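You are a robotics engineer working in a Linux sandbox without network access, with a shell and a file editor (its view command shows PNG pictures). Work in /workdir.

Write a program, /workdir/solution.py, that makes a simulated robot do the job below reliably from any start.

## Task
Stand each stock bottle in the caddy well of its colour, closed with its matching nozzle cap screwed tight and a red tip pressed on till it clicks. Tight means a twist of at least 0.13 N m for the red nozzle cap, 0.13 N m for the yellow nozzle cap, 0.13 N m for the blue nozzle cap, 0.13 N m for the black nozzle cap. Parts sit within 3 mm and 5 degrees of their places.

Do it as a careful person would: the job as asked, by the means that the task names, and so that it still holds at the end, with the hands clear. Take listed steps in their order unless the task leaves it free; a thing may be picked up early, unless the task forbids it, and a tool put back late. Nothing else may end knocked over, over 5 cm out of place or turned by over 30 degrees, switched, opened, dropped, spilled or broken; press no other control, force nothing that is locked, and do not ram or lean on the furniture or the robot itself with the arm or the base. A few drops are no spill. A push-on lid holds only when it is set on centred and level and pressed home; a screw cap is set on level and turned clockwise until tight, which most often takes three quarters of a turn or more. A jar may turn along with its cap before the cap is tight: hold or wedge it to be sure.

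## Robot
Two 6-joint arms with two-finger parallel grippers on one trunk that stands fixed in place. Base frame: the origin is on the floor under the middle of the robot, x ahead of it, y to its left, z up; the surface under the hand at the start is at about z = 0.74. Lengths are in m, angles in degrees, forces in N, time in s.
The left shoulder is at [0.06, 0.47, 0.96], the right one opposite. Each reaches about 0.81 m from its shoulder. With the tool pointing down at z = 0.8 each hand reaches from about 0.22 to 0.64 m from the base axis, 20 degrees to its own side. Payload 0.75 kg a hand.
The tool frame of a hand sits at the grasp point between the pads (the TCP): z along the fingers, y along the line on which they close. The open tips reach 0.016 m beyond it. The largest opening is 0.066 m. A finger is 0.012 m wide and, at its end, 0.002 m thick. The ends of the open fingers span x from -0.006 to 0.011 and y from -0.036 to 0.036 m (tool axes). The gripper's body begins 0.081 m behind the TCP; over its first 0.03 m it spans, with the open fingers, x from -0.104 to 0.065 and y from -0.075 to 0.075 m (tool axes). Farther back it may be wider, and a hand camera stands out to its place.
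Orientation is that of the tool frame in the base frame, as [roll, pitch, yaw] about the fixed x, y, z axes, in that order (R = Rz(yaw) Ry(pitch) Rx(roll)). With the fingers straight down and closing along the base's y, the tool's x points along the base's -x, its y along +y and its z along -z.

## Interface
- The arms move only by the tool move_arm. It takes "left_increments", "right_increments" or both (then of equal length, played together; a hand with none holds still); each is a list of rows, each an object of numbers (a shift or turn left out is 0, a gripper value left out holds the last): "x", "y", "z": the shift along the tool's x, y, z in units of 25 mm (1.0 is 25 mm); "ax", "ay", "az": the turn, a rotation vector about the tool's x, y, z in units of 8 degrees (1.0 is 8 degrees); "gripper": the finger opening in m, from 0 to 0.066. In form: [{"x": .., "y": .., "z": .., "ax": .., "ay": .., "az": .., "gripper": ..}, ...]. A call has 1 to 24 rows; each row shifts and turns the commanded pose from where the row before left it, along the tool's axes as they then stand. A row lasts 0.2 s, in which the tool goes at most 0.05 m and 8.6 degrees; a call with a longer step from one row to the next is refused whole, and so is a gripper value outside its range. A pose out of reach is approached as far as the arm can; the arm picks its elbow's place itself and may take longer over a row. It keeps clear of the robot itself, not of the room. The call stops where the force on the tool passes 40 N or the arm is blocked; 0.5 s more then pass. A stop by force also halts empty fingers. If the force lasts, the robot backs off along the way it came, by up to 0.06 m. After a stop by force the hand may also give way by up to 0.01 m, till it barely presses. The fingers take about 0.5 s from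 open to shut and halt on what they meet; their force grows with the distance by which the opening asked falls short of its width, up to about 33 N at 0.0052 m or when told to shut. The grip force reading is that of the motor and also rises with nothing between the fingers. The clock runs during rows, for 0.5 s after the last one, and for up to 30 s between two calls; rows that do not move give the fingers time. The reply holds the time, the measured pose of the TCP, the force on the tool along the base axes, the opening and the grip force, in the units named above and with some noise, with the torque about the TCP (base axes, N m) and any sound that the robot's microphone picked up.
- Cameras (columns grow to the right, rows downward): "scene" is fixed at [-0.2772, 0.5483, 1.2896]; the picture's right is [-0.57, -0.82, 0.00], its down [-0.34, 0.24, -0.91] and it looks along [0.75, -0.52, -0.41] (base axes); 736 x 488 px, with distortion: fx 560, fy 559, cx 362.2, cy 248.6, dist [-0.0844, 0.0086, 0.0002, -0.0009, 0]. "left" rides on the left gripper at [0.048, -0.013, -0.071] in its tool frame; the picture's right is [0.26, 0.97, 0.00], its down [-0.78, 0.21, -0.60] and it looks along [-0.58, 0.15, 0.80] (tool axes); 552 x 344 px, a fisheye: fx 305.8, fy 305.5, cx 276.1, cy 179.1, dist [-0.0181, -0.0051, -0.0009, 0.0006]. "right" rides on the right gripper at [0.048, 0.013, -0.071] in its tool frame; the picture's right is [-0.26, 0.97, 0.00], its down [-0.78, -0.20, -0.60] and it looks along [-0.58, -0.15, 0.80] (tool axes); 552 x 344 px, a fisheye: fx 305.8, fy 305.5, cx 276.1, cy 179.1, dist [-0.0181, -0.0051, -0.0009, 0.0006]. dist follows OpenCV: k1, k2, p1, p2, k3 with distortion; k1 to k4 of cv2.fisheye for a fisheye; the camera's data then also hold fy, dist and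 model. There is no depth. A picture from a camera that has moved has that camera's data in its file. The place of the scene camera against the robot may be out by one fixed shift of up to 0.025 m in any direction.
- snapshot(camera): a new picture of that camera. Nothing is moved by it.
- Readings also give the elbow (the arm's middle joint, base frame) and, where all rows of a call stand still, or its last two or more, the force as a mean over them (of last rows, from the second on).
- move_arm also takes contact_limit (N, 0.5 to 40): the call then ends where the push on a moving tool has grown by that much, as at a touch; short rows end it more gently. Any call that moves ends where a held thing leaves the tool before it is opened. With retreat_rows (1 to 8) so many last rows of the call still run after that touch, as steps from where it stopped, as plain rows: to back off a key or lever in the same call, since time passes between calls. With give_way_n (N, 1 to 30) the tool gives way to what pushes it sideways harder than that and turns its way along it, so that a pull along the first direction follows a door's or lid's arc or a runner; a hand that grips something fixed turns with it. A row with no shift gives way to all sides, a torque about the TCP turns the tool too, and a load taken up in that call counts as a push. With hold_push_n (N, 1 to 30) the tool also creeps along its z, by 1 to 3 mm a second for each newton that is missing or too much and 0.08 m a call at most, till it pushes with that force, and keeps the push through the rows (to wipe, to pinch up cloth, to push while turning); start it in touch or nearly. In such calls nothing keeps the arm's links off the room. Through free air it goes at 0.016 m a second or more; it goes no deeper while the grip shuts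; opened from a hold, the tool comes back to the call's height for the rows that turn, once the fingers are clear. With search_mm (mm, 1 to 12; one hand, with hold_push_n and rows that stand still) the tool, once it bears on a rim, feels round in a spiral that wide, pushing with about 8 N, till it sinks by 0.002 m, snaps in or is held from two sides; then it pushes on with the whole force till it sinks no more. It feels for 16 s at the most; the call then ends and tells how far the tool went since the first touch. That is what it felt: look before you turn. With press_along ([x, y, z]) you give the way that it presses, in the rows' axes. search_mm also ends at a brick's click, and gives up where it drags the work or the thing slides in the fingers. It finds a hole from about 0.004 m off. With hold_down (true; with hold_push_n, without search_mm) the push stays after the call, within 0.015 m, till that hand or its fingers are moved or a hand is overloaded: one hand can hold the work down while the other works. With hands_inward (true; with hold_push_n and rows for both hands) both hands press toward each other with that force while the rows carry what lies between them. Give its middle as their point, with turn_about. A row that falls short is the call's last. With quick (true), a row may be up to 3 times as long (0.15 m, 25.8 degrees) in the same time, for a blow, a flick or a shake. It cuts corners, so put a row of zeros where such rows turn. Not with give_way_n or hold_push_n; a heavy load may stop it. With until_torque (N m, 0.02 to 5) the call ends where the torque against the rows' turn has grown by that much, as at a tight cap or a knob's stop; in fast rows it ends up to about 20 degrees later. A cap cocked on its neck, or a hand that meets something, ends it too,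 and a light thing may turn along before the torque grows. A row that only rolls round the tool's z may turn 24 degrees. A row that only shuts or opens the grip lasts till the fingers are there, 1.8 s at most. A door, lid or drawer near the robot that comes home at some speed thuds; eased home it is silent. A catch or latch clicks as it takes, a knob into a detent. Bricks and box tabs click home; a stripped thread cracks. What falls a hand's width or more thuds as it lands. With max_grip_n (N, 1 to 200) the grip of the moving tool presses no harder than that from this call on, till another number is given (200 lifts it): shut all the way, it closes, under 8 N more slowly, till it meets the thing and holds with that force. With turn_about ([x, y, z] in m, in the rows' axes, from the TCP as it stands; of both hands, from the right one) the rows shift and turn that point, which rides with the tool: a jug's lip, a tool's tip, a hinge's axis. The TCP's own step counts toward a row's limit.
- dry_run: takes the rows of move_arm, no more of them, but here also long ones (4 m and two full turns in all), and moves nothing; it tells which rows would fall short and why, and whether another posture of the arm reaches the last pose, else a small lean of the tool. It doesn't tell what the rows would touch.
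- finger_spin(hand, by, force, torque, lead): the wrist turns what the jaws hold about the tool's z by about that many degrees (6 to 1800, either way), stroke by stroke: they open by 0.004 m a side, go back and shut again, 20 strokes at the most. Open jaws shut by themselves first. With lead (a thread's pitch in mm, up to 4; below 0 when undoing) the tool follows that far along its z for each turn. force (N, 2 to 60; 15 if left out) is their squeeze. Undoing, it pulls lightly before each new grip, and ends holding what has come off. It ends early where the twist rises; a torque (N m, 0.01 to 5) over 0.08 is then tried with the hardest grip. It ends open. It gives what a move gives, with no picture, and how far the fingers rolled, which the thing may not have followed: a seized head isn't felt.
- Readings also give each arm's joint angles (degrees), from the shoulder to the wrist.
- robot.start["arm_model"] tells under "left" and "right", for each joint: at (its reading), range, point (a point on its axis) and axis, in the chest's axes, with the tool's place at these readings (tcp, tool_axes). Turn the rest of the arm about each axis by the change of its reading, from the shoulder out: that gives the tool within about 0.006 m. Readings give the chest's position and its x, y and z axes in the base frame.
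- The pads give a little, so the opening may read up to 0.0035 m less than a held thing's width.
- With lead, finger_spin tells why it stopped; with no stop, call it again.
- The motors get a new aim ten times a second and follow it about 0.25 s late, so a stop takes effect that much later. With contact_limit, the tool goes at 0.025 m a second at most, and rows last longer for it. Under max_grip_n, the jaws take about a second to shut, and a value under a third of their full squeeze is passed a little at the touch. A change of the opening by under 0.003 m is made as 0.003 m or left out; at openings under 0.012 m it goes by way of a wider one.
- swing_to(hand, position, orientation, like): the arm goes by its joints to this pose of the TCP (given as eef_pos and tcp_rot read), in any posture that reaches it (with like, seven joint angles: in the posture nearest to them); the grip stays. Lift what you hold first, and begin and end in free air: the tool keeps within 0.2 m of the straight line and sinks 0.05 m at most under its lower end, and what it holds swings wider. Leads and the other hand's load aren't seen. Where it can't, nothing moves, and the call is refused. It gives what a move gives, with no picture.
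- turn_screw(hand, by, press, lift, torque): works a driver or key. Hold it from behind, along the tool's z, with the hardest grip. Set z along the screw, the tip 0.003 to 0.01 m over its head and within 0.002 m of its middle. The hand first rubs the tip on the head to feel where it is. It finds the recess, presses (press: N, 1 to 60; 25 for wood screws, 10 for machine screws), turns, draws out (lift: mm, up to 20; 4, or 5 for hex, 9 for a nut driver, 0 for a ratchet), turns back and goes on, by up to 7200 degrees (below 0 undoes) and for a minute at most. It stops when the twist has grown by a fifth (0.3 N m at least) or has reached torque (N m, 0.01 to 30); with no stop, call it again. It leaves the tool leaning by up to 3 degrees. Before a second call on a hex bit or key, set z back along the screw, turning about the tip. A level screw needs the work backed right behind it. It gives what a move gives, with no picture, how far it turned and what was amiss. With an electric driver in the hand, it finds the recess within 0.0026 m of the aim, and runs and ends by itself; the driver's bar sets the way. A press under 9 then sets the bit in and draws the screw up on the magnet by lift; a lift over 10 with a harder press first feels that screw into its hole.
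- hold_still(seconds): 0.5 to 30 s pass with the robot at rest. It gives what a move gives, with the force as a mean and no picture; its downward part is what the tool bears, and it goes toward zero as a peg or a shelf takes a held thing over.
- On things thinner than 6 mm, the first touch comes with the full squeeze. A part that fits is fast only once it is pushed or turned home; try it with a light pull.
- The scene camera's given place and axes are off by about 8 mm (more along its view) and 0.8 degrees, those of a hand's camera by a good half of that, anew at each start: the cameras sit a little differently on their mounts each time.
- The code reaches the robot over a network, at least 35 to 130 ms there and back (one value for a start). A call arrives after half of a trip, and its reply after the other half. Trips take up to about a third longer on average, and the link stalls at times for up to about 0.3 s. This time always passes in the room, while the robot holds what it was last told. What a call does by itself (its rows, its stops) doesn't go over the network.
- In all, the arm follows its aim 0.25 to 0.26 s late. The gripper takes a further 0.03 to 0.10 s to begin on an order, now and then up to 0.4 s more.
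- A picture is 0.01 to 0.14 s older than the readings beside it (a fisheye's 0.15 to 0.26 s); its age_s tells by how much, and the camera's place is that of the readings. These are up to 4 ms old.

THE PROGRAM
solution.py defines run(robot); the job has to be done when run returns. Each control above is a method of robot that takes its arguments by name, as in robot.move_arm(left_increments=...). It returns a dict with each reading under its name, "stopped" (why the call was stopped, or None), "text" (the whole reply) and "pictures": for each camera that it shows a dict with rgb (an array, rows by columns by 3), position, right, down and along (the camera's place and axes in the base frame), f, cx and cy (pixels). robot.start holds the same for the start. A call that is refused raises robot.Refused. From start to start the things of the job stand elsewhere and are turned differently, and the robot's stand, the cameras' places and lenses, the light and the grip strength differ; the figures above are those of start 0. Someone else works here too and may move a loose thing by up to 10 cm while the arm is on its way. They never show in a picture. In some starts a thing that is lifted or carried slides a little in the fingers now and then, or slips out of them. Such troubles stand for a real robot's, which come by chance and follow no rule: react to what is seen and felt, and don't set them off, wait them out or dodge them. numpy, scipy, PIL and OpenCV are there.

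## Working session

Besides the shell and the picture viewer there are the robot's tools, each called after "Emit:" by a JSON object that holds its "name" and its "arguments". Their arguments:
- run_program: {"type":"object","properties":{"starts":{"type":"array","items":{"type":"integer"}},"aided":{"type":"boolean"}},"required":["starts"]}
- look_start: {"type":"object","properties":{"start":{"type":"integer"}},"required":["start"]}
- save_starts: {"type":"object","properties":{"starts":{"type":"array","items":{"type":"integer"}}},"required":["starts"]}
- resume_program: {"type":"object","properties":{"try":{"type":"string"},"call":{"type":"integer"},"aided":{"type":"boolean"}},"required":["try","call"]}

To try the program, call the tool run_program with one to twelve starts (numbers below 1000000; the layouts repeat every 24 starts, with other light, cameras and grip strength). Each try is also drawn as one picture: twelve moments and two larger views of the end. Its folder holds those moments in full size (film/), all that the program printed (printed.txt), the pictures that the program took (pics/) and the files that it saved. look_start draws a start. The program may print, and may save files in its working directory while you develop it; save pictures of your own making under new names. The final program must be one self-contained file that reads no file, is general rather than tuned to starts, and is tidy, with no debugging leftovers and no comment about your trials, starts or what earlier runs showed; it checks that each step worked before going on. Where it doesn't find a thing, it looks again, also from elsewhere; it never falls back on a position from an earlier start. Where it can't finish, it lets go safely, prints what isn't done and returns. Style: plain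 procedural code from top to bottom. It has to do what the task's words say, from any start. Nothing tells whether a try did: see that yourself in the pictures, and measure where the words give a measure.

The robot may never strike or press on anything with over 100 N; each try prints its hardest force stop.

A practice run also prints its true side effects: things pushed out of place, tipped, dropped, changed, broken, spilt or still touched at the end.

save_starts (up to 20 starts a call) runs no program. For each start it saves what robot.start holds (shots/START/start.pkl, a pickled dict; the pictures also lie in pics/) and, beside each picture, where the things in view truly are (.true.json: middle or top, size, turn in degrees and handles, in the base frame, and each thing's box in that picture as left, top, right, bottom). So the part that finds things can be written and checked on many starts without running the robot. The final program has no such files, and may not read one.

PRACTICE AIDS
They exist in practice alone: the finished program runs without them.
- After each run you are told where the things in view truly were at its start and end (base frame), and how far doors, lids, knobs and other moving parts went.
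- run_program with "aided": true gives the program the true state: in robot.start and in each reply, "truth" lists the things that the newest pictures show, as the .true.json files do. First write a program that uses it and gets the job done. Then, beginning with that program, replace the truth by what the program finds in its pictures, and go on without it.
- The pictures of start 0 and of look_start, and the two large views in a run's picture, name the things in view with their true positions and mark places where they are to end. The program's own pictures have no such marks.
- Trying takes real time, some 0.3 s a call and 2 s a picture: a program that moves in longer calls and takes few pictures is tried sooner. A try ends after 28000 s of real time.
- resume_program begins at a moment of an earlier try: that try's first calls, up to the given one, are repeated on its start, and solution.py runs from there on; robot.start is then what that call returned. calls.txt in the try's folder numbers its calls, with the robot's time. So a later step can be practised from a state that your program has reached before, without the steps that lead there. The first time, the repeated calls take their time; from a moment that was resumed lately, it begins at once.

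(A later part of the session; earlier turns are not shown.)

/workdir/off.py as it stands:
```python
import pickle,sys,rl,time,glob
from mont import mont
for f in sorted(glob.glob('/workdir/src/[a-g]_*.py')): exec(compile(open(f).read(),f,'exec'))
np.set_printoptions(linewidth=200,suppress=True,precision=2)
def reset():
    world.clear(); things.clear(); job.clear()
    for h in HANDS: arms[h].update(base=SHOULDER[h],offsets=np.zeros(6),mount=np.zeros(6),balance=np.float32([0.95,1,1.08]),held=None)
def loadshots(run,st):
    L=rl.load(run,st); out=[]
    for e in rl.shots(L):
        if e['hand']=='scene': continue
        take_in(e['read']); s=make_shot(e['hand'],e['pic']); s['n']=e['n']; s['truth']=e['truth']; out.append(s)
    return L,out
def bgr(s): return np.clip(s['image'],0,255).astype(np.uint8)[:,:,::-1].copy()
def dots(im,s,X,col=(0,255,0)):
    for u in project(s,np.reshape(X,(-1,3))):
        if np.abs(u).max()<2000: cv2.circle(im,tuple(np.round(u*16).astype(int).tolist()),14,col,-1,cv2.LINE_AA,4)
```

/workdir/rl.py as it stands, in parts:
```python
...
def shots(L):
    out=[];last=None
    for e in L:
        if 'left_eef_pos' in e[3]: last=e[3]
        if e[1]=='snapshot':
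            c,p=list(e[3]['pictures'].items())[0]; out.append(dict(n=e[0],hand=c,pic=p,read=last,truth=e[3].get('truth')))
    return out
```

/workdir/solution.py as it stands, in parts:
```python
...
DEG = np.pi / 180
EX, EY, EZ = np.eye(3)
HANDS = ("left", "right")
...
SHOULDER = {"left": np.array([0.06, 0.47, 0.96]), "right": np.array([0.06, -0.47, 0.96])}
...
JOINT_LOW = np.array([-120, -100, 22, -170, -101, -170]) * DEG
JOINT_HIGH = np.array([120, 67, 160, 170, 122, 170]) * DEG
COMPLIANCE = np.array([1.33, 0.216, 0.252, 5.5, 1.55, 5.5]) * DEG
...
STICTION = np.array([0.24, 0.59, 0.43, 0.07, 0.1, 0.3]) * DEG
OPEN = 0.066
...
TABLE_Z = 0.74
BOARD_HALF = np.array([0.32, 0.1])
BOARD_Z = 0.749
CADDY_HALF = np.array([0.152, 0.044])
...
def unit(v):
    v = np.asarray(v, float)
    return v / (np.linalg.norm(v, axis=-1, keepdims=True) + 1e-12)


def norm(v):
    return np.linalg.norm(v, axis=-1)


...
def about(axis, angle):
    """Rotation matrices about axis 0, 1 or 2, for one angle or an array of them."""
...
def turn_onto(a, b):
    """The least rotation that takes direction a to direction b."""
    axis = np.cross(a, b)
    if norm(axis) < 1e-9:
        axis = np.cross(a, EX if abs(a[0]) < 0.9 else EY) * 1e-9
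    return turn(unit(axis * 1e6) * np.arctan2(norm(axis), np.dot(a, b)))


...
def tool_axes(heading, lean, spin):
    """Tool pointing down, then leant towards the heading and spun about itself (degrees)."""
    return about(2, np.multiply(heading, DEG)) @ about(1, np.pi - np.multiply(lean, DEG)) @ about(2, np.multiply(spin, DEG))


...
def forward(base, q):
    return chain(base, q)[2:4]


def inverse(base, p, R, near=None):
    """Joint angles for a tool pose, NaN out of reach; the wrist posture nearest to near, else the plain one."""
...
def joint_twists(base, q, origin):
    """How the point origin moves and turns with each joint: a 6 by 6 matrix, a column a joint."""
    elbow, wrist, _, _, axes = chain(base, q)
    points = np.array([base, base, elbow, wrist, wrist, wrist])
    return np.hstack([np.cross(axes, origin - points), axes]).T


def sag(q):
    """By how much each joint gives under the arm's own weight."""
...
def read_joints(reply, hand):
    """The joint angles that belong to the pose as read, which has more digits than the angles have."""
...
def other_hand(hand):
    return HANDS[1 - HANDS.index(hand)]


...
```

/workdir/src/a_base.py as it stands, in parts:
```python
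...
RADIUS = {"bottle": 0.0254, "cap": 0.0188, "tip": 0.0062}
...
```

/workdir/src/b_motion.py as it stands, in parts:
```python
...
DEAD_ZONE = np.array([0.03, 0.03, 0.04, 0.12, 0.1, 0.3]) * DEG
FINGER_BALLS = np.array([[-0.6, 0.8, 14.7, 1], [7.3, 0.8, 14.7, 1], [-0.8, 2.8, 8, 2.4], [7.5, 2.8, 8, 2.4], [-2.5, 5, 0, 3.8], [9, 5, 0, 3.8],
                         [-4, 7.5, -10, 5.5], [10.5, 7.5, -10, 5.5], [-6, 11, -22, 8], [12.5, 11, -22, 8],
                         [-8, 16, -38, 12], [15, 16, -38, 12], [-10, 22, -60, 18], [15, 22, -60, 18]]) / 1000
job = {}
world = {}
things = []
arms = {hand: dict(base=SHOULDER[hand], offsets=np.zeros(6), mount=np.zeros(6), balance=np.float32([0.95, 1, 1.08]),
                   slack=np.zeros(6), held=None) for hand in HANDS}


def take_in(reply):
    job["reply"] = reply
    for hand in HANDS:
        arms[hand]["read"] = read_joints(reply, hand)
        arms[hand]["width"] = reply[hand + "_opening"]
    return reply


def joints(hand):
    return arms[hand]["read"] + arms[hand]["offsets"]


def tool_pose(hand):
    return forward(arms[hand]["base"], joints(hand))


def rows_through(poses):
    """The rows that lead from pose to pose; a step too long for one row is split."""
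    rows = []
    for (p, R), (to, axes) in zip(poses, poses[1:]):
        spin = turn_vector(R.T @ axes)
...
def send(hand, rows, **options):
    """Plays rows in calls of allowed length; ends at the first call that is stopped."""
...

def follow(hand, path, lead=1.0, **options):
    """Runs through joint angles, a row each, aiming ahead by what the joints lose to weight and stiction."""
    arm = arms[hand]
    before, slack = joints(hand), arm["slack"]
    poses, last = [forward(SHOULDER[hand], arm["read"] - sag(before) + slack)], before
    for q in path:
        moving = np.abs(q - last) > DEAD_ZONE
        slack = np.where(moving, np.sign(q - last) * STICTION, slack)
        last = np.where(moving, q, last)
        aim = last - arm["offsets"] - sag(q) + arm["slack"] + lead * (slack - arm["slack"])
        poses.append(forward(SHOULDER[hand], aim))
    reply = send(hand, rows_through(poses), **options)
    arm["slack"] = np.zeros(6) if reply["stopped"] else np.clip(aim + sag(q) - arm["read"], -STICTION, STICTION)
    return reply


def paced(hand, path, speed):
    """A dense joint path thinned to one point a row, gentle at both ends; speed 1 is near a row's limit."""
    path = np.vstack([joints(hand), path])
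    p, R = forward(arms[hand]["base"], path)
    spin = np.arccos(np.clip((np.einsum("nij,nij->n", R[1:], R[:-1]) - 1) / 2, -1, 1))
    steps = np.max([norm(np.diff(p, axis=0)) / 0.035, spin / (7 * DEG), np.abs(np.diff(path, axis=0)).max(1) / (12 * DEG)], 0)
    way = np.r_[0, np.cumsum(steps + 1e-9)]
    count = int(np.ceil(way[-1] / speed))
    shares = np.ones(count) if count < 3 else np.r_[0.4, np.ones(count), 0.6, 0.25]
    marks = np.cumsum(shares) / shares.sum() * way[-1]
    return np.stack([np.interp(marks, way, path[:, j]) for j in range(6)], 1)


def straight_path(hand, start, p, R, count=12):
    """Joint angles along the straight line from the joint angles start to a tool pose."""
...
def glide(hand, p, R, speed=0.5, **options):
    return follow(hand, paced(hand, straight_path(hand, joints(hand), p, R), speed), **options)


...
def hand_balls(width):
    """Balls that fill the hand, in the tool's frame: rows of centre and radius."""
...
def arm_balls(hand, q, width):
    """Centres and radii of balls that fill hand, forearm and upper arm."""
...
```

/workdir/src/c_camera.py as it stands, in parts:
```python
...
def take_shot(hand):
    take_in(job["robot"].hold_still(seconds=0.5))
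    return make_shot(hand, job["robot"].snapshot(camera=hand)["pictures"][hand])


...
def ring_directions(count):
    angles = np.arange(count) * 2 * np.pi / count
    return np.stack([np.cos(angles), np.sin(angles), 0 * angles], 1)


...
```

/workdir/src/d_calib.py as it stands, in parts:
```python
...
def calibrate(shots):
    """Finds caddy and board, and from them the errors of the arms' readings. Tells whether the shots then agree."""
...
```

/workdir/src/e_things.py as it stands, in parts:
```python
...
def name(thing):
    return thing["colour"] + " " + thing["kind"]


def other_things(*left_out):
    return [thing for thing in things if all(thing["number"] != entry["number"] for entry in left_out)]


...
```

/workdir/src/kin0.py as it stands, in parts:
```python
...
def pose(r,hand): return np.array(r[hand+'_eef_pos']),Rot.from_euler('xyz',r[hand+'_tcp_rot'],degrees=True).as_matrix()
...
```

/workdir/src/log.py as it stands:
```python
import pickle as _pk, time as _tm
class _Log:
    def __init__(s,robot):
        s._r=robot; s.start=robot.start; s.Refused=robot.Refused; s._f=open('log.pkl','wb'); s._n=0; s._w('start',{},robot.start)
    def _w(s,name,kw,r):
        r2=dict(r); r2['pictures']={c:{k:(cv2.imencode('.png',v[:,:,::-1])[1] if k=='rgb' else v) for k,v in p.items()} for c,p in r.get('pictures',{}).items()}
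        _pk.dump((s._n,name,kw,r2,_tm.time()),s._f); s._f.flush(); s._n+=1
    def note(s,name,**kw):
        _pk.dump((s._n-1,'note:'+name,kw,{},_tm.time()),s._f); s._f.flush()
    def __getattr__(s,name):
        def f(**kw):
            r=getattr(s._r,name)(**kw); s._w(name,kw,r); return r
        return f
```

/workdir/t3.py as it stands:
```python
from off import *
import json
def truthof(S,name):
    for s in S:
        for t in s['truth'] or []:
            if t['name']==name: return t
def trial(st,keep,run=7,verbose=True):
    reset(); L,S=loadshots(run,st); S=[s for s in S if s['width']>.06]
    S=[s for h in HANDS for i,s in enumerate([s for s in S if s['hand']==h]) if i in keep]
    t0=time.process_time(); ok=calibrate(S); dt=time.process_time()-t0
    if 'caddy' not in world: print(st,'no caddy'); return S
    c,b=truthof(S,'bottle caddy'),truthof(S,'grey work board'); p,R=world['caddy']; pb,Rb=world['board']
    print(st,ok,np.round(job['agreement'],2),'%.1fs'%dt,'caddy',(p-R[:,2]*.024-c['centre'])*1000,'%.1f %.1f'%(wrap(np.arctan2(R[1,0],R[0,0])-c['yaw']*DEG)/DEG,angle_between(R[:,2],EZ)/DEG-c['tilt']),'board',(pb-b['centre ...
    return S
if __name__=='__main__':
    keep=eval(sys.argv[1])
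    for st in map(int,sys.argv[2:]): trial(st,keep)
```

```bash
cd /workdir
python3 - <<'E'
s=open('src/b_motion.py').read()
a=s.index('arms = {hand'); b=s.index('def joints(hand)')
s=s[:a]+'''arms = {hand: dict(base=SHOULDER[hand], offsets=np.zeros(6), mount=np.zeros(6), balance=np.float32([0.95, 1, 1.08]),
                   slack=np.zeros(6), pressing=None, held=None, grip=None) for hand in HANDS}


def take_in(reply):
    """Keeps the readings of a reply, and moves held parts along with their hands."""
    job["reply"] = reply
    job["heard"] = job.get("heard", "") + str(reply.get("heard", ""))
    for hand, arm in arms.items():
        arm["read"], arm["width"] = read_joints(reply, hand), reply[hand + "_opening"]
        if arm["held"]:
            p, R = tool_pose(hand)
            put(arm["held"], p + R @ arm["grip"][0], R @ arm["grip"][1])
    return reply


def put(thing, p, axis):
    """Notes where a part is, and with it the parts that are fixed on it."""
    thing["p"], thing["axis"] = p, axis
    for rider, height in thing["riders"]:
        put(rider, p + height * axis, axis)


'''+s[b:]
a=s.index('def follow('); b=s.index('def paced(')
s=s[:a]+'''def follow(hand, path, lead=1.0, touching=False, **options):
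    """Runs through joint angles, a row each, aiming ahead by what the joints lose to weight and stiction.

    In free air the way starts from the readings; after a call that ends touching, from where that call aimed.
    """
    arm = arms[hand]
    last, slack = joints(hand) if arm["pressing"] is None else arm["pressing"], arm["slack"]
    aims = [last - arm["offsets"] - sag(last) + slack]
    for q in path:
        moving = np.abs(q - last) > DEAD_ZONE
        slack = np.where(moving, np.sign(q - last) * STICTION, slack)
        last = np.where(moving, q, last)
        aims.append(last - arm["offsets"] - sag(last) + arm["slack"] + lead * (slack - arm["slack"]))
    reply = send(hand, rows_through(list(zip(*forward(SHOULDER[hand], aims)))), **options)
    if reply["stopped"]:
        arm.update(pressing=None, slack=np.zeros(6))
    elif touching:
        arm.update(pressing=last, slack=slack)
    else:
        arm.update(pressing=None, slack=np.clip(aims[-1] + sag(last) - arm["read"], -STICTION, STICTION))
    return reply


def press(hand, steps, **options):
    """Runs through tool poses, each with a force that the soft joints are to exert there."""
    base, path, q = arms[hand]["base"], [], joints(hand)
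    for p, R, force in steps:
        q = inverse(base, p, R, q)
        path.append(q + COMPLIANCE * (force @ joint_twists(base, q, p)[:3]))
    return follow(hand, path, touching=True, **options)


'''+s[b:]
s=s.replace('''    return follow(hand, paced(hand, straight_path(hand, joints(hand), p, R), speed), **options)''','''    path = straight_path(hand, joints(hand), p, R)
    require(np.isfinite(path).all(), f"the {hand} arm does not reach far enough")
    return follow(hand, paced(hand, path, speed), **options)''')
s=s.replace('''def take_in(reply):''','''def require(condition, complaint):
    if not condition:
        raise RuntimeError(complaint)


def take_in(reply):''')
s=s.replace('''    arm = arms[hand]
    last, slack = joints(hand) if''','''    arm = arms[hand]
    require(np.isfinite(path).all(), f"the {hand} arm does not reach far enough")
    last, slack = joints(hand) if''').replace('''    path = straight_path(hand, joints(hand), p, R)
    require(np.isfinite(path).all(), f"the {hand} arm does not reach far enough")
    return follow(hand, paced(hand, path, speed), **options)''','''    return follow(hand, paced(hand, straight_path(hand, joints(hand), p, R), speed), **options)''')
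s=s.replace('''    path = np.vstack([joints(hand), path])
''','''    require(np.isfinite(path).all(), f"the {hand} arm does not reach far enough")
    path = np.vstack([joints(hand), path])
''')
open('src/b_motion.py','w').write(s)
E
cat > src/f_plan.py <<'E'


# ---------------------------------------------------------------- keeping clear

# The parts as cylinders: from, to, radius.
CYLINDERS = {"bottle": ((0, 0.143, 0.0254), (0.143, 0.162, 0.0165)), "cap": ((0, 0.015, 0.019), (0.015, 0.034, 0.006)), "tip": ((0, 0.02, 0.0065),)}
# Heights and radii of balls that cover a carried part.
LOAD_BALLS = {"bottle": [(z, 0.028) for z in (0.014, 0.04, 0.07, 0.1, 0.128)] + [(0.152, 0.019)], "cap": [(0.01, 0.021), (0.029, 0.006)], "tip": [(0.01, 0.012)]}
OVER_BOTTLES = 0.95
BACK_OFF = 0.045
PARKING = {"left": (0.24, 0.42, 1.08), "right": (0.24, -0.42, 1.08)}


def family(thing):
    """A part and the parts that are fixed on it."""
    return [thing] + [part for rider, _ in thing["riders"] for part in family(rider)]


def stack_heights(thing, height=0.0):
    return [(thing["kind"], height)] + [entry for rider, rise in thing["riders"] for entry in stack_heights(rider, height + rise)]


def box_gap(centres, pose, low, high):
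    local = (centres - pose[0]) @ pose[1]
    beyond = np.maximum(low - local, local - high)
    return norm(np.maximum(beyond, 0)) + np.minimum(beyond.max(-1), 0)


def part_gap(centres, kind, p, axis):
    height = np.einsum("...i,...i", centres - p, axis)
    off = np.sqrt(np.maximum(np.einsum("...i,...i", centres - p, centres - p) - height ** 2, 0))
    beyond = [(np.maximum(low - height, height - high), off - radius) for low, high, radius in CYLINDERS[kind]]
    return np.min([np.hypot(np.maximum(a, 0), np.maximum(b, 0)) + np.minimum(np.maximum(a, b), 0) for a, b in beyond], 0)


def gaps(centres, radii, left_out=(), arm=None):
    """The room between sets of balls and each obstacle; the first is the zone where the leaflet may stand."""
    board = world.get("board", (np.array([0.4, 0, BOARD_Z]), np.eye(3)))
    easel = board[0] + [0.125, 0.025, -0.009], about(1, 20 * DEG)
    found = [box_gap(centres, easel, [0, -0.29, -0.1], [0.2, 0.29, 0.29]),
             box_gap(centres, (np.zeros(3), np.eye(3)), [-1, -0.62, 0], [0.18, 0.62, 0.835]),
             centres[..., 2] - (TABLE_Z if sum(thing["kind"] == "bottle" for thing in things) == 4 else OVER_BOTTLES)]
    if "board" in world:
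        found.append(box_gap(centres, board, [*-BOARD_HALF, -0.1], [*BOARD_HALF, 0.001]))
        found.append(box_gap(centres, world["caddy"], [*-CADDY_HALF, -0.1], [*CADDY_HALF, 0]))
    found += [part_gap(centres, thing["kind"], thing["p"], thing["axis"]) for thing in other_things(*left_out)]
    if arm:
        theirs, sizes = arm_balls(arm, joints(arm), arms[arm]["width"])
        squares = np.sum(centres ** 2, -1)[..., None] - 2 * centres @ theirs.T + np.sum(theirs ** 2, -1)
        found.append((np.sqrt(np.abs(squares)) - sizes).min(-1) - 0.004)
    return np.stack([(gap - radii).min(-1) for gap in found], -1)


def arm_gaps(hand, q, width, left_out=(), both=True, loaded=False):
    centres, radii = arm_balls(hand, q, width)
    radii = 1.15 * radii + 0.001
    if loaded:
        p, R = forward(arms[hand]["base"], q)
        heights, sizes = np.array([(rise + z, size) for kind, rise in stack_heights(arms[hand]["held"]) for z, size in LOAD_BALLS[kind]]).T
        load = arms[hand]["grip"][0] + heights[:, None] * arms[hand]["grip"][1]
        centres, radii = np.concatenate([centres, p[..., None, :] + load @ np.swapaxes(R, -1, -2)], -2), np.r_[radii, sizes]
    return gaps(centres, radii, left_out, other_hand(hand) if both else None)


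def posture_cost(q):
    """Grows near the ends of the joints' ranges and the stretched wrist; infinite beyond them."""
    spare = np.minimum(q - JOINT_LOW, JOINT_HIGH - q)
    cost = np.exp(-np.abs(spare) / (8 * DEG)).sum(-1) + 3 * np.exp(-np.abs(q[..., 4]) / (10 * DEG)) + 0.3 * q[..., 3] ** 2
    return np.where((spare > 0).all(-1) & (np.abs(q[..., 4]) > 6 * DEG), cost, np.inf)


def crowding_cost(room):
    cost = np.exp(-np.maximum(room[..., 1:], 0) / 0.006).sum(-1) + np.maximum(0.02 - room[..., 0], 0) * 40
    return np.where((room[..., 1:] > 0).all(-1), cost, np.inf)


def raised(hand, q, height):
    p, R = forward(arms[hand]["base"], q)
    return np.vstack([q, straight_path(hand, q, p + height * EZ, R, int(height / 0.01))]) if height else q[None]


def find_way(hand, goal):
    """A joint path to goal that keeps clear of everything: direct, over raised ends or by way of chance postures."""
    arm, start, chance = arms[hand], joints(hand), np.random.default_rng(0)
    left_out = family(arm["held"]) if arm["held"] else ()
    lifts = [(raised(hand, start, up), raised(hand, goal, down)[::-1]) for up in (0, 0.06, 0.12, 0.2) for down in (0, 0.06, 0.12, 0.2)]
    lifts = [pair for pair in lifts if np.isfinite(np.vstack(pair)).all()]
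    for margin, tries in ((0.02, 0), (0.02, 120), (0.008, 400)):
        ways = [np.vstack(pair) for pair in lifts]
        for out, back in (lifts[k] for k in chance.integers(len(lifts), size=tries)):
            via = (out[-1] + back[0]) / 2 + chance.normal([0, -0.2, 0, 0, 0, 0], [0.25, 0.25, 0.25, 0.3, 0.4, 0.6])
            ways.append(np.vstack([out, np.clip(via, JOINT_LOW, JOINT_HIGH), back]))
        marks = [np.r_[0, np.cumsum(np.abs(np.diff(way, axis=0)) @ [0.5, 0.5, 0.35, 0.15, 0.2, 0.06] + 1e-9)] for way in ways]
        for way, mark in sorted(zip(ways, marks), key=lambda entry: entry[1][-1]):
            dense = np.linspace(0, mark[-1], int(mark[-1] / 0.02) + 4)
            path = np.stack([np.interp(dense, mark, way[:, j]) for j in range(6)], 1)
            room = arm_gaps(hand, path, arm["width"], left_out, loaded=bool(left_out))
            ends = room[[0, -1]] - 0.2 * np.abs(room[[0, -1]]) - 0.001
            away = np.maximum(np.stack([dense, dense[::-1]]) - 0.05, 0)[..., None] * 0.1
            if (room > np.minimum(margin, (ends[:, None] + away).min(0))).all():
                return path
    return None


def check_hold(hand):
    """Notices when the held part has left the fingers."""
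    arm = arms[hand]
    if arm["held"] and arm["width"] < 1.3 * RADIUS[arm["held"]["kind"]] - 0.002:
        thing, arm["held"] = arm["held"], None
        things[:] = other_things(*family(thing))
        raise RuntimeError(f"the {name(thing)} has slipped out of the fingers")


def travel(hand, goal):
    for _ in range(3):
        if np.abs(joints(hand) - goal).max() < 3 * DEG:
            return
        path = find_way(hand, goal)
        require(path is not None, f"the {hand} arm finds no free way")
        reply = follow(hand, paced(hand, path, 0.7 if arms[hand]["held"] else 1.0))
        if reply["stopped"]:
            take_in(job["robot"].hold_still(seconds=1))
        check_hold(hand)
        require(not reply["stopped"], f"the {hand} arm was stopped: {reply['stopped']}")
        if norm(tool_pose(hand)[0] - forward(arms[hand]["base"], goal)[0]) < 0.015 and abs(joints(hand)[3] - goal[3]) < 30 * DEG:
            return
    raise RuntimeError(f"the {hand} arm does not get where it is sent")


def park(hand):
    if not arms[hand]["held"]:
        travel(hand, inverse(arms[hand]["base"], np.array(PARKING[hand]), tool_axes(0, 0, 0)))


# ---------------------------------------------------------------- choosing grasps and views

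def grasps(kind):
    """Rows of: height on the part, angle of its axis to the hand's, depth between the fingers, opening, cost."""
    if kind == "bottle":
        return np.array([(height, angle, depth, width, abs(abs(angle) - 40) / 100 + (width < 0.06) * 1.5)
                         for height in (0.07, 0.09, 0.11, 0.13) for depth, width in ((0.006, 0.065), (0.011, 0.057))
                         for angle in (0, 20, -20, 40, -40, 55, -55, 70, -70, 85, -85, 105, -105, 125, -125)])
    if kind == "cap":
        return np.array([(0.008, angle, depth, width, abs(angle) / 15 + (width < 0.05) + 300 * (depth - 0.01))
                         for depth in (0.01, 0.0125) for width in (0.054, 0.045)
                         for angle in (0, 10, -10, 20, -20, 40, -40, 65, -65, 90, -90, 110, -110)])
    return np.array([(0.011, angle, depth, width, abs(abs(angle) - 62) / 25 + (angle > 0) * 0.7 + (width < 0.02) + 600 * (depth - 0.012))
                     for depth in (0.012, 0.013, 0.014, 0.015) for width in (0.022, 0.018)
                     for angle in (0, 25, -25, 50, -50, 58, -58, 66, -66, 75, -75, 85, -85, 100, -100, 115, -115, 130, -130)])


def grip_of(grasp):
    """A part's lower end and axis in the tool's frame, for one grasp or rows of them."""
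    axis = about(1, -grasp[..., 1] * DEG) @ -EZ
    return np.array([0.0034, 0.0003, 0]) + grasp[..., 2:3] * EZ - grasp[..., 0:1] * axis, axis


def poses_round(p, axis, grip, count=36):
    """The tool poses all round an axis that bring the grip's point and axis to p and axis."""
    frame = about(2, np.arctan2(axis[1], axis[0])) @ about(1, np.arccos(np.clip(axis[2], -1, 1)))
    R = frame @ about(2, np.arange(count) * 2 * np.pi / count) @ (np.diag([1, -1, -1]) @ turn_onto(grip[1], -EZ))
    return p - R @ grip[0], R


def rate(hand, p, R, width, left_out, rise):
    """The cost of tool poses at a part, counting the way up by rise and the way back along the fingers."""
    base, both = arms[hand]["base"], arms[other_hand(hand)]["held"] is not None
    q = inverse(base, p, R)
    stages = [q, inverse(base, p + rise, R, q), inverse(base, p - BACK_OFF * R[..., 2], R, q)]
    cost = np.mean([posture_cost(stage) for stage in stages], 0) + 0.1 * np.abs(q[..., 5])
    for stage, share in zip(stages, (1.0, 0.5, 0.5)):
        for opening in np.unique(width):
            left = np.isfinite(cost) & (width == opening)
            if left.any():
                cost[left] += share * crowding_cost(arm_gaps(hand, stage[left], opening, left_out, both))
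    return cost


def rate_grasps(hand, thing, rows, p, axis, rise):
    """For each grasp the cost and the tool pose of the best way to have the part at p and axis."""
    at, R = map(np.array, zip(*[poses_round(p, axis, grip) for grip in zip(*grip_of(rows))]))
    cost = rate(hand, at, R, rows[:, 3:4], family(thing), rise)
    cost += (np.abs(R[..., 2, 1]) * (8 if thing["kind"] == "tip" else 1.5))
    best = np.arange(len(rows)), cost.argmin(1)
    return cost[best], at[best], R[best]


def plan_grasp(thing, hands, goal=None, rows=None):
    """The cheapest hand and grasp to take a part and bring it to a goal (place, axis, way in), or None."""
    rows = (grasps(thing["kind"]) if rows is None else rows).copy()
    body, (p, axis) = hand_balls(OPEN)[:-2 * len(FINGER_BALLS)], grip_of(rows)
    room = np.min([part_gap(body[:, None, :3], kind, p + rise * axis, axis) - body[:, 3:] for kind, rise in stack_heights(thing)], (0, 1))
    if thing["kind"] == "bottle":
        upright = thing["axis"][2] > 0.9 and (goal is None or goal[1][2] > 0.9)
        rows[:, 4] += 8 * (0.13 - rows[:, 0]) if upright else 40 * np.abs(rows[:, 0] - 0.075)
    plans = []
    for hand in hands:
        left = rows[room > 0.006]
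        cost, at, R = rate_grasps(hand, thing, left, thing["p"], thing["axis"], 0.03 * EZ)
        cost, usable = cost + left[:, 4], np.isfinite(cost)
        if goal is not None and usable.any():
            cost[usable] += rate_grasps(hand, thing, left[usable], *goal)[0]
        if np.isfinite(cost).any():
            best = cost.argmin()
            plans.append(dict(cost=cost[best], hand=hand, grasp=left[best], p=at[best], R=R[best]))
    return min(plans, key=lambda plan: plan["cost"], default=None)


def plan_view(hand, point, left_out, distances, across=None):
    """Joint angles from which the hand's camera has a free view of a point, if asked at right angles to across."""
    side = 1 if hand == "left" else -1
    grip = np.array([0.049, -0.013 * side, -0.071]), unit([0.39, -0.1 * side, -0.914])
    ways = np.vstack([np.cos(rise) * ring_directions(18) + np.sin(rise) * EZ for rise in np.array([20, 35, 50, 70]) * DEG])
    sight = gaps(point + ways[:, None] * np.linspace(0.05, max(distances), 12)[:, None], 0.008, left_out, other_hand(hand))[:, 1:]
    sight[:, 1] = 1
    best = np.inf, None
    for rank, distance in enumerate(distances):
        free = ways[sight.min(1) > 0]
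        if len(free) == 0:
            break
        q = inverse(arms[hand]["base"], *map(np.array, zip(*[poses_round(point + distance * way, way, grip, 12) for way in free])))
        cost = posture_cost(q) + 0.2 * np.abs(q - joints(hand)).sum(-1) + 0.5 * rank
        cost += (3 * (1 - free[:, 2]) if across is None else 4 * np.abs(free @ across) + 2 * free[:, 2])[:, None]
        q, cost = q[np.isfinite(cost)], cost[np.isfinite(cost)]
        if len(q):
            cost += crowding_cost(arm_gaps(hand, q, OPEN) - 0.015)
            best = min(best, (cost.min(), q[cost.argmin()]), key=lambda entry: entry[0])
    return best[1]
E
cat > exp/e10.py <<'E'
SURVEY = ((0.22, 0.16, 1.01, -10, 20, 10), (0.49, 0.43, 1.04, -20, 50, -170), (0.51, 0.04, 1.01, -20, 40, -120), (0.56, 0.34, 1.1, -80, 50, 130),
          (0.28, 0.0, 1.03, -80, 0, -100), (0.39, 0.43, 1.02, -100, 50, -130), (0.46, 0.38, 1.03, -40, -10, 70), (0.32, 0.0, 1.01, 0, 60, -120))
def run(robot):
    job['robot']=robot=_Log(robot); take_in(robot.start); shots=[]
    park('right')
    for hand, side in zip(HANDS, (1, -1)):
        for x, y, z, heading, lean, spin in SURVEY:
            q=inverse(arms[hand]["base"], np.array([x, side * y, z]), tool_axes(side * heading, lean, side * spin))
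            travel(hand, q); e=np.abs(joints(hand)-q).max()/DEG
            if e>1.5: print('off',hand,x,y,(joints(hand)-q)/DEG)
            shots.append(take_shot(hand))
        park(hand)
    print(job['reply']['t'],calibrate(shots),job.get('agreement'))
E
cat > mk.sh <<'E'
#!/bin/bash
cd /workdir; cat src/[a-f]_*.py src/log.py exp/$1.py > solution.py; python3 -c "import ast;ast.parse(open('solution.py').read())"
E
./mk.sh e10; cat > t14.py <<'E'
from off import *
exec(open('exp/e10.py').read())
L=rl.load(7,53,False); take_in(L[0][3]); print(grip_of(np.array([.01,55,.01])))
for hand, side in zip(HANDS[::-1], (-1, 1)):
    for x, y, z, heading, lean, spin in SURVEY+((.24,.42,1.08,0,0,0),):
        q=inverse(arms[hand]["base"], np.array([x, side * y, z]), tool_axes(side * heading, lean, side * spin))
        t0=time.process_time(); P=find_way(hand,q); g=arm_gaps(hand,P,OPEN)
        print(hand,len(P),len(paced(hand,P,1)),g.min(0)*1000,g[-1]*1000,'%.2f'%(time.process_time()-t0)); arms[hand]['read']=q
E
python3 t14.py
```

```text
(array([-0.  ,  0.  ,  0.02]), array([ 0.82,  0.  , -0.57]))
right 46 14 [144.68 120.13   5.13 162.27] [357.15 127.54  12.54 178.22] 0.55
right 58 28 [146.98 127.54  12.54 177.78] [182.72 127.67  12.67 446.16] 0.75Traceback (most recent call last):
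  File "/workdir/t14.py", line 7, in <module>
    t0=time.process_time(); P=find_way(hand,q); g=arm_gaps(hand,P,OPEN)
                                                  ~~~~~~~~^^^^^^^^^^^^^
  File "/workdir/src/f_plan.py", line 55, in arm_gaps
    centres, radii = arm_balls(hand, q, width)
                     ~~~~~~~~~^^^^^^^^^^^^^^^^
  File "/workdir/src/b_motion.py", line 160, in arm_balls
    elbow, wrist, p, R, _ = chain(base, q)
                            ~~~~~^^^^^^^^^
  File "/workdir/src/a_base.py", line 106, in chain
    waist = about(2, q[..., 0])
                     ~^^^^^^^^
IndexError: too many indices for array: array is 0-dimensional, but 1 were indexed
```

```bash
cd /workdir && ls -la . src exp runs 2>/dev/null | head -120 && wc -l src/*.py
```

```text
.:
total 468
drwxr-xr-x  9 agent agent   4096 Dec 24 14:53 .
drwxr-xr-x 22 root  root    4096 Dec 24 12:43 ..
-rw-r--r--  1 agent agent    992 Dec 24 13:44 ana1.py
-rw-r--r--  1 agent agent   1101 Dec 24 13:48 ana2.py
-rw-r--r--  1 agent agent   9170 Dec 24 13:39 cal1.py
-rw-r--r--  1 agent agent    663 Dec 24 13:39 cal2.py
-rw-r--r--  1 agent agent   9327 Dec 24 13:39 cal3.py
-rw-r--r--  1 agent agent   1201 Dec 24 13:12 cam0.py
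-rw-r--r--  1 agent agent   1432 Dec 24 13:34 carve.py
-rw-r--r--  1 agent agent   1572 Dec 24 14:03 dev.py
drwxr-xr-x  2 agent agent   4096 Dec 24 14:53 exp
-rw-r--r--  1 agent agent   2610 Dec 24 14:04 fing.py
-rw-r--r--  1 agent agent   1195 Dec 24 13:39 fit1.py
-rwxr-xr-x  1 agent agent    142 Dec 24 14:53 mk.sh
-rw-r--r--  1 agent agent    752 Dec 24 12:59 mont.py
-rw-r--r--  1 agent agent    924 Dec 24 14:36 off.py
drwxr-xr-x  2 agent agent   4096 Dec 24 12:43 pics
-rw-r--r--  1 agent agent    782 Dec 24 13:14 rl.py
drwxr-xr-x 27 agent agent   4096 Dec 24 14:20 runs
-rw-r--r--  1 agent agent    301 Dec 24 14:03 sh.py
drwxr-xr-x 42 agent agent   4096 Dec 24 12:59 shots
-rw-r--r--  1 agent agent  58922 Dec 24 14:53 solution.py
drwxr-xr-x  2 agent agent   4096 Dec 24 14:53 src
drwxr-xr-x  3 agent agent   4096 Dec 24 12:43 start0
-rw-r--r--  1 agent agent 223159 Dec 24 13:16 study1.pkl
-rw-r--r--  1 agent agent   6187 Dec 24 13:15 study1.py
-rw-r--r--  1 agent agent   1518 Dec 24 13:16 study2.py
-rw-r--r--  1 agent agent    805 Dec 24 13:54 t1.py
-rw-r--r--  1 agent agent   1411 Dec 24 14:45 t10.py
-rw-r--r--  1 agent agent    614 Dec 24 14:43 t11.py
-rw-r--r--  1 agent agent    593 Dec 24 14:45 t12.py
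-rw-r--r--  1 agent agent   3845 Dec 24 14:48 t13.py
-rw-r--r--  1 agent agent    562 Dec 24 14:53 t14.py
-rw-r--r--  1 agent agent   1038 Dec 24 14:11 t2.py
-rw-r--r--  1 agent agent   1030 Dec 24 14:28 t3.py
-rw-r--r--  1 agent agent    835 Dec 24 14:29 t4.py
-rw-r--r--  1 agent agent    676 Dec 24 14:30 t5.py
-rw-r--r--  1 agent agent   1343 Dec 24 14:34 t6.py
-rw-r--r--  1 agent agent   1007 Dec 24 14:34 t7.py
-rw-r--r--  1 agent agent   2399 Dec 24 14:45 t8.py
-rw-r--r--  1 agent agent   1138 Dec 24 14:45 t9.py
-rw-r--r--  1 agent agent    798 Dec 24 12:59 truth.py
drwxr-xr-x  2 agent agent   4096 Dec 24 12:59 v

exp:
total 52
drwxr-xr-x 2 agent agent 4096 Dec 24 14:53 .
drwxr-xr-x 9 agent agent 4096 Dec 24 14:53 ..
-rw-r--r-- 1 agent agent 1804 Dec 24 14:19 common.py
-rw-r--r-- 1 agent agent 1649 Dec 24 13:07 e1.py
-rw-r--r-- 1 agent agent  860 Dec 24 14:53 e10.py
-rw-r--r-- 1 agent agent 1172 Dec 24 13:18 e2.py
-rw-r--r-- 1 agent agent 1876 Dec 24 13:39 e3.py
-rw-r--r-- 1 agent agent  674 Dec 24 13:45 e4.py
-rw-r--r-- 1 agent agent 1498 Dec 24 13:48 e5.py
-rw-r--r-- 1 agent agent 1664 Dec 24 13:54 e6.py
-rw-r--r-- 1 agent agent  808 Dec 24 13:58 e7.py
-rw-r--r-- 1 agent agent 1759 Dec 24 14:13 e8.py
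-rw-r--r-- 1 agent agent 1070 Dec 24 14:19 e9.py

runs:
total 108
drwxr-xr-x 27 agent agent 4096 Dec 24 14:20 .
drwxr-xr-x  9 agent agent 4096 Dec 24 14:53 ..
drwxr-xr-x  3 agent agent 4096 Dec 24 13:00 003_start6
drwxr-xr-x  3 agent agent 4096 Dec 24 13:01 004_start12
drwxr-xr-x  4 agent agent 4096 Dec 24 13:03 005_start3
drwxr-xr-x  4 agent agent 4096 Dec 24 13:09 006_start27
drwxr-xr-x  4 agent agent 4096 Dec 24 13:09 006_start3
drwxr-xr-x  4 agent agent 4096 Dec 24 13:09 006_start51
drwxr-xr-x  4 agent agent 4096 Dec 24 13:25 007_start48
drwxr-xr-x  4 agent agent 4096 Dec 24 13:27 007_start49
drwxr-xr-x  4 agent agent 4096 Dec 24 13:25 007_start50
drwxr-xr-x  4 agent agent 4096 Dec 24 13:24 007_start51
drwxr-xr-x  4 agent agent 4096 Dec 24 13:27 007_start52
drwxr-xr-x  4 agent agent 4096 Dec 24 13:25 007_start53
drwxr-xr-x  4 agent agent 4096 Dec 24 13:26 007_start54
drwxr-xr-x  4 agent agent 4096 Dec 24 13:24 007_start55
drwxr-xr-x  4 agent agent 4096 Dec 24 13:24 007_start56
drwxr-xr-x  4 agent agent 4096 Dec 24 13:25 007_start57
drwxr-xr-x  4 agent agent 4096 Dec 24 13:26 007_start58
drwxr-xr-x  4 agent agent 4096 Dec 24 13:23 007_start59
drwxr-xr-x  4 agent agent 4096 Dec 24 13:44 008_start53
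drwxr-xr-x  4 agent agent 4096 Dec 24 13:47 009_start53
drwxr-xr-x  4 agent agent 4096 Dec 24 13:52 010_start53
drwxr-xr-x  4 agent agent 4096 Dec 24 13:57 011_start53
drwxr-xr-x  4 agent agent 4096 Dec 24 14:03 012_start53
drwxr-xr-x  4 agent agent 4096 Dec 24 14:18 013_start53
drwxr-xr-x  4 agent agent 4096 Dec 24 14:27 014_start53

src:
total 88
drwxr-xr-x 2 agent agent  4096 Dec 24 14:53 .
drwxr-xr-x 9 agent agent  4096 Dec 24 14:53 ..
-rw-r--r-- 1 agent agent  7546 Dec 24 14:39 a_base.py
-rw-r--r-- 1 agent agent  7294 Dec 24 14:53 b_motion.py
-rw-r--r-- 1 agent agent  8183 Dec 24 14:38 c_camera.py
-rw-r--r-- 1 agent agent 10645 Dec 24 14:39 d_calib.py
-rw-r--r-- 1 agent agent 10933 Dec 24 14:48 e_things.py
-rw-r--r-- 1 agent agent 12761 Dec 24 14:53 f_plan.py
-rw-r--r-- 1 agent agent  2305 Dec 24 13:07 kin0.py
-rw-r--r-- 1 agent agent   700 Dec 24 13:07 log.py
-rw-r--r-- 1 agent agent  6035 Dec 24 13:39 old_a_base.py
  181 src/a_base.py
  164 src/b_motion.py
  164 src/c_camera.py
  208 src/d_calib.py
  205 src/e_things.py
  228 src/f_plan.py
   44 src/kin0.py
   13 src/log.py
  160 src/old_a_base.py
 1367 total
```

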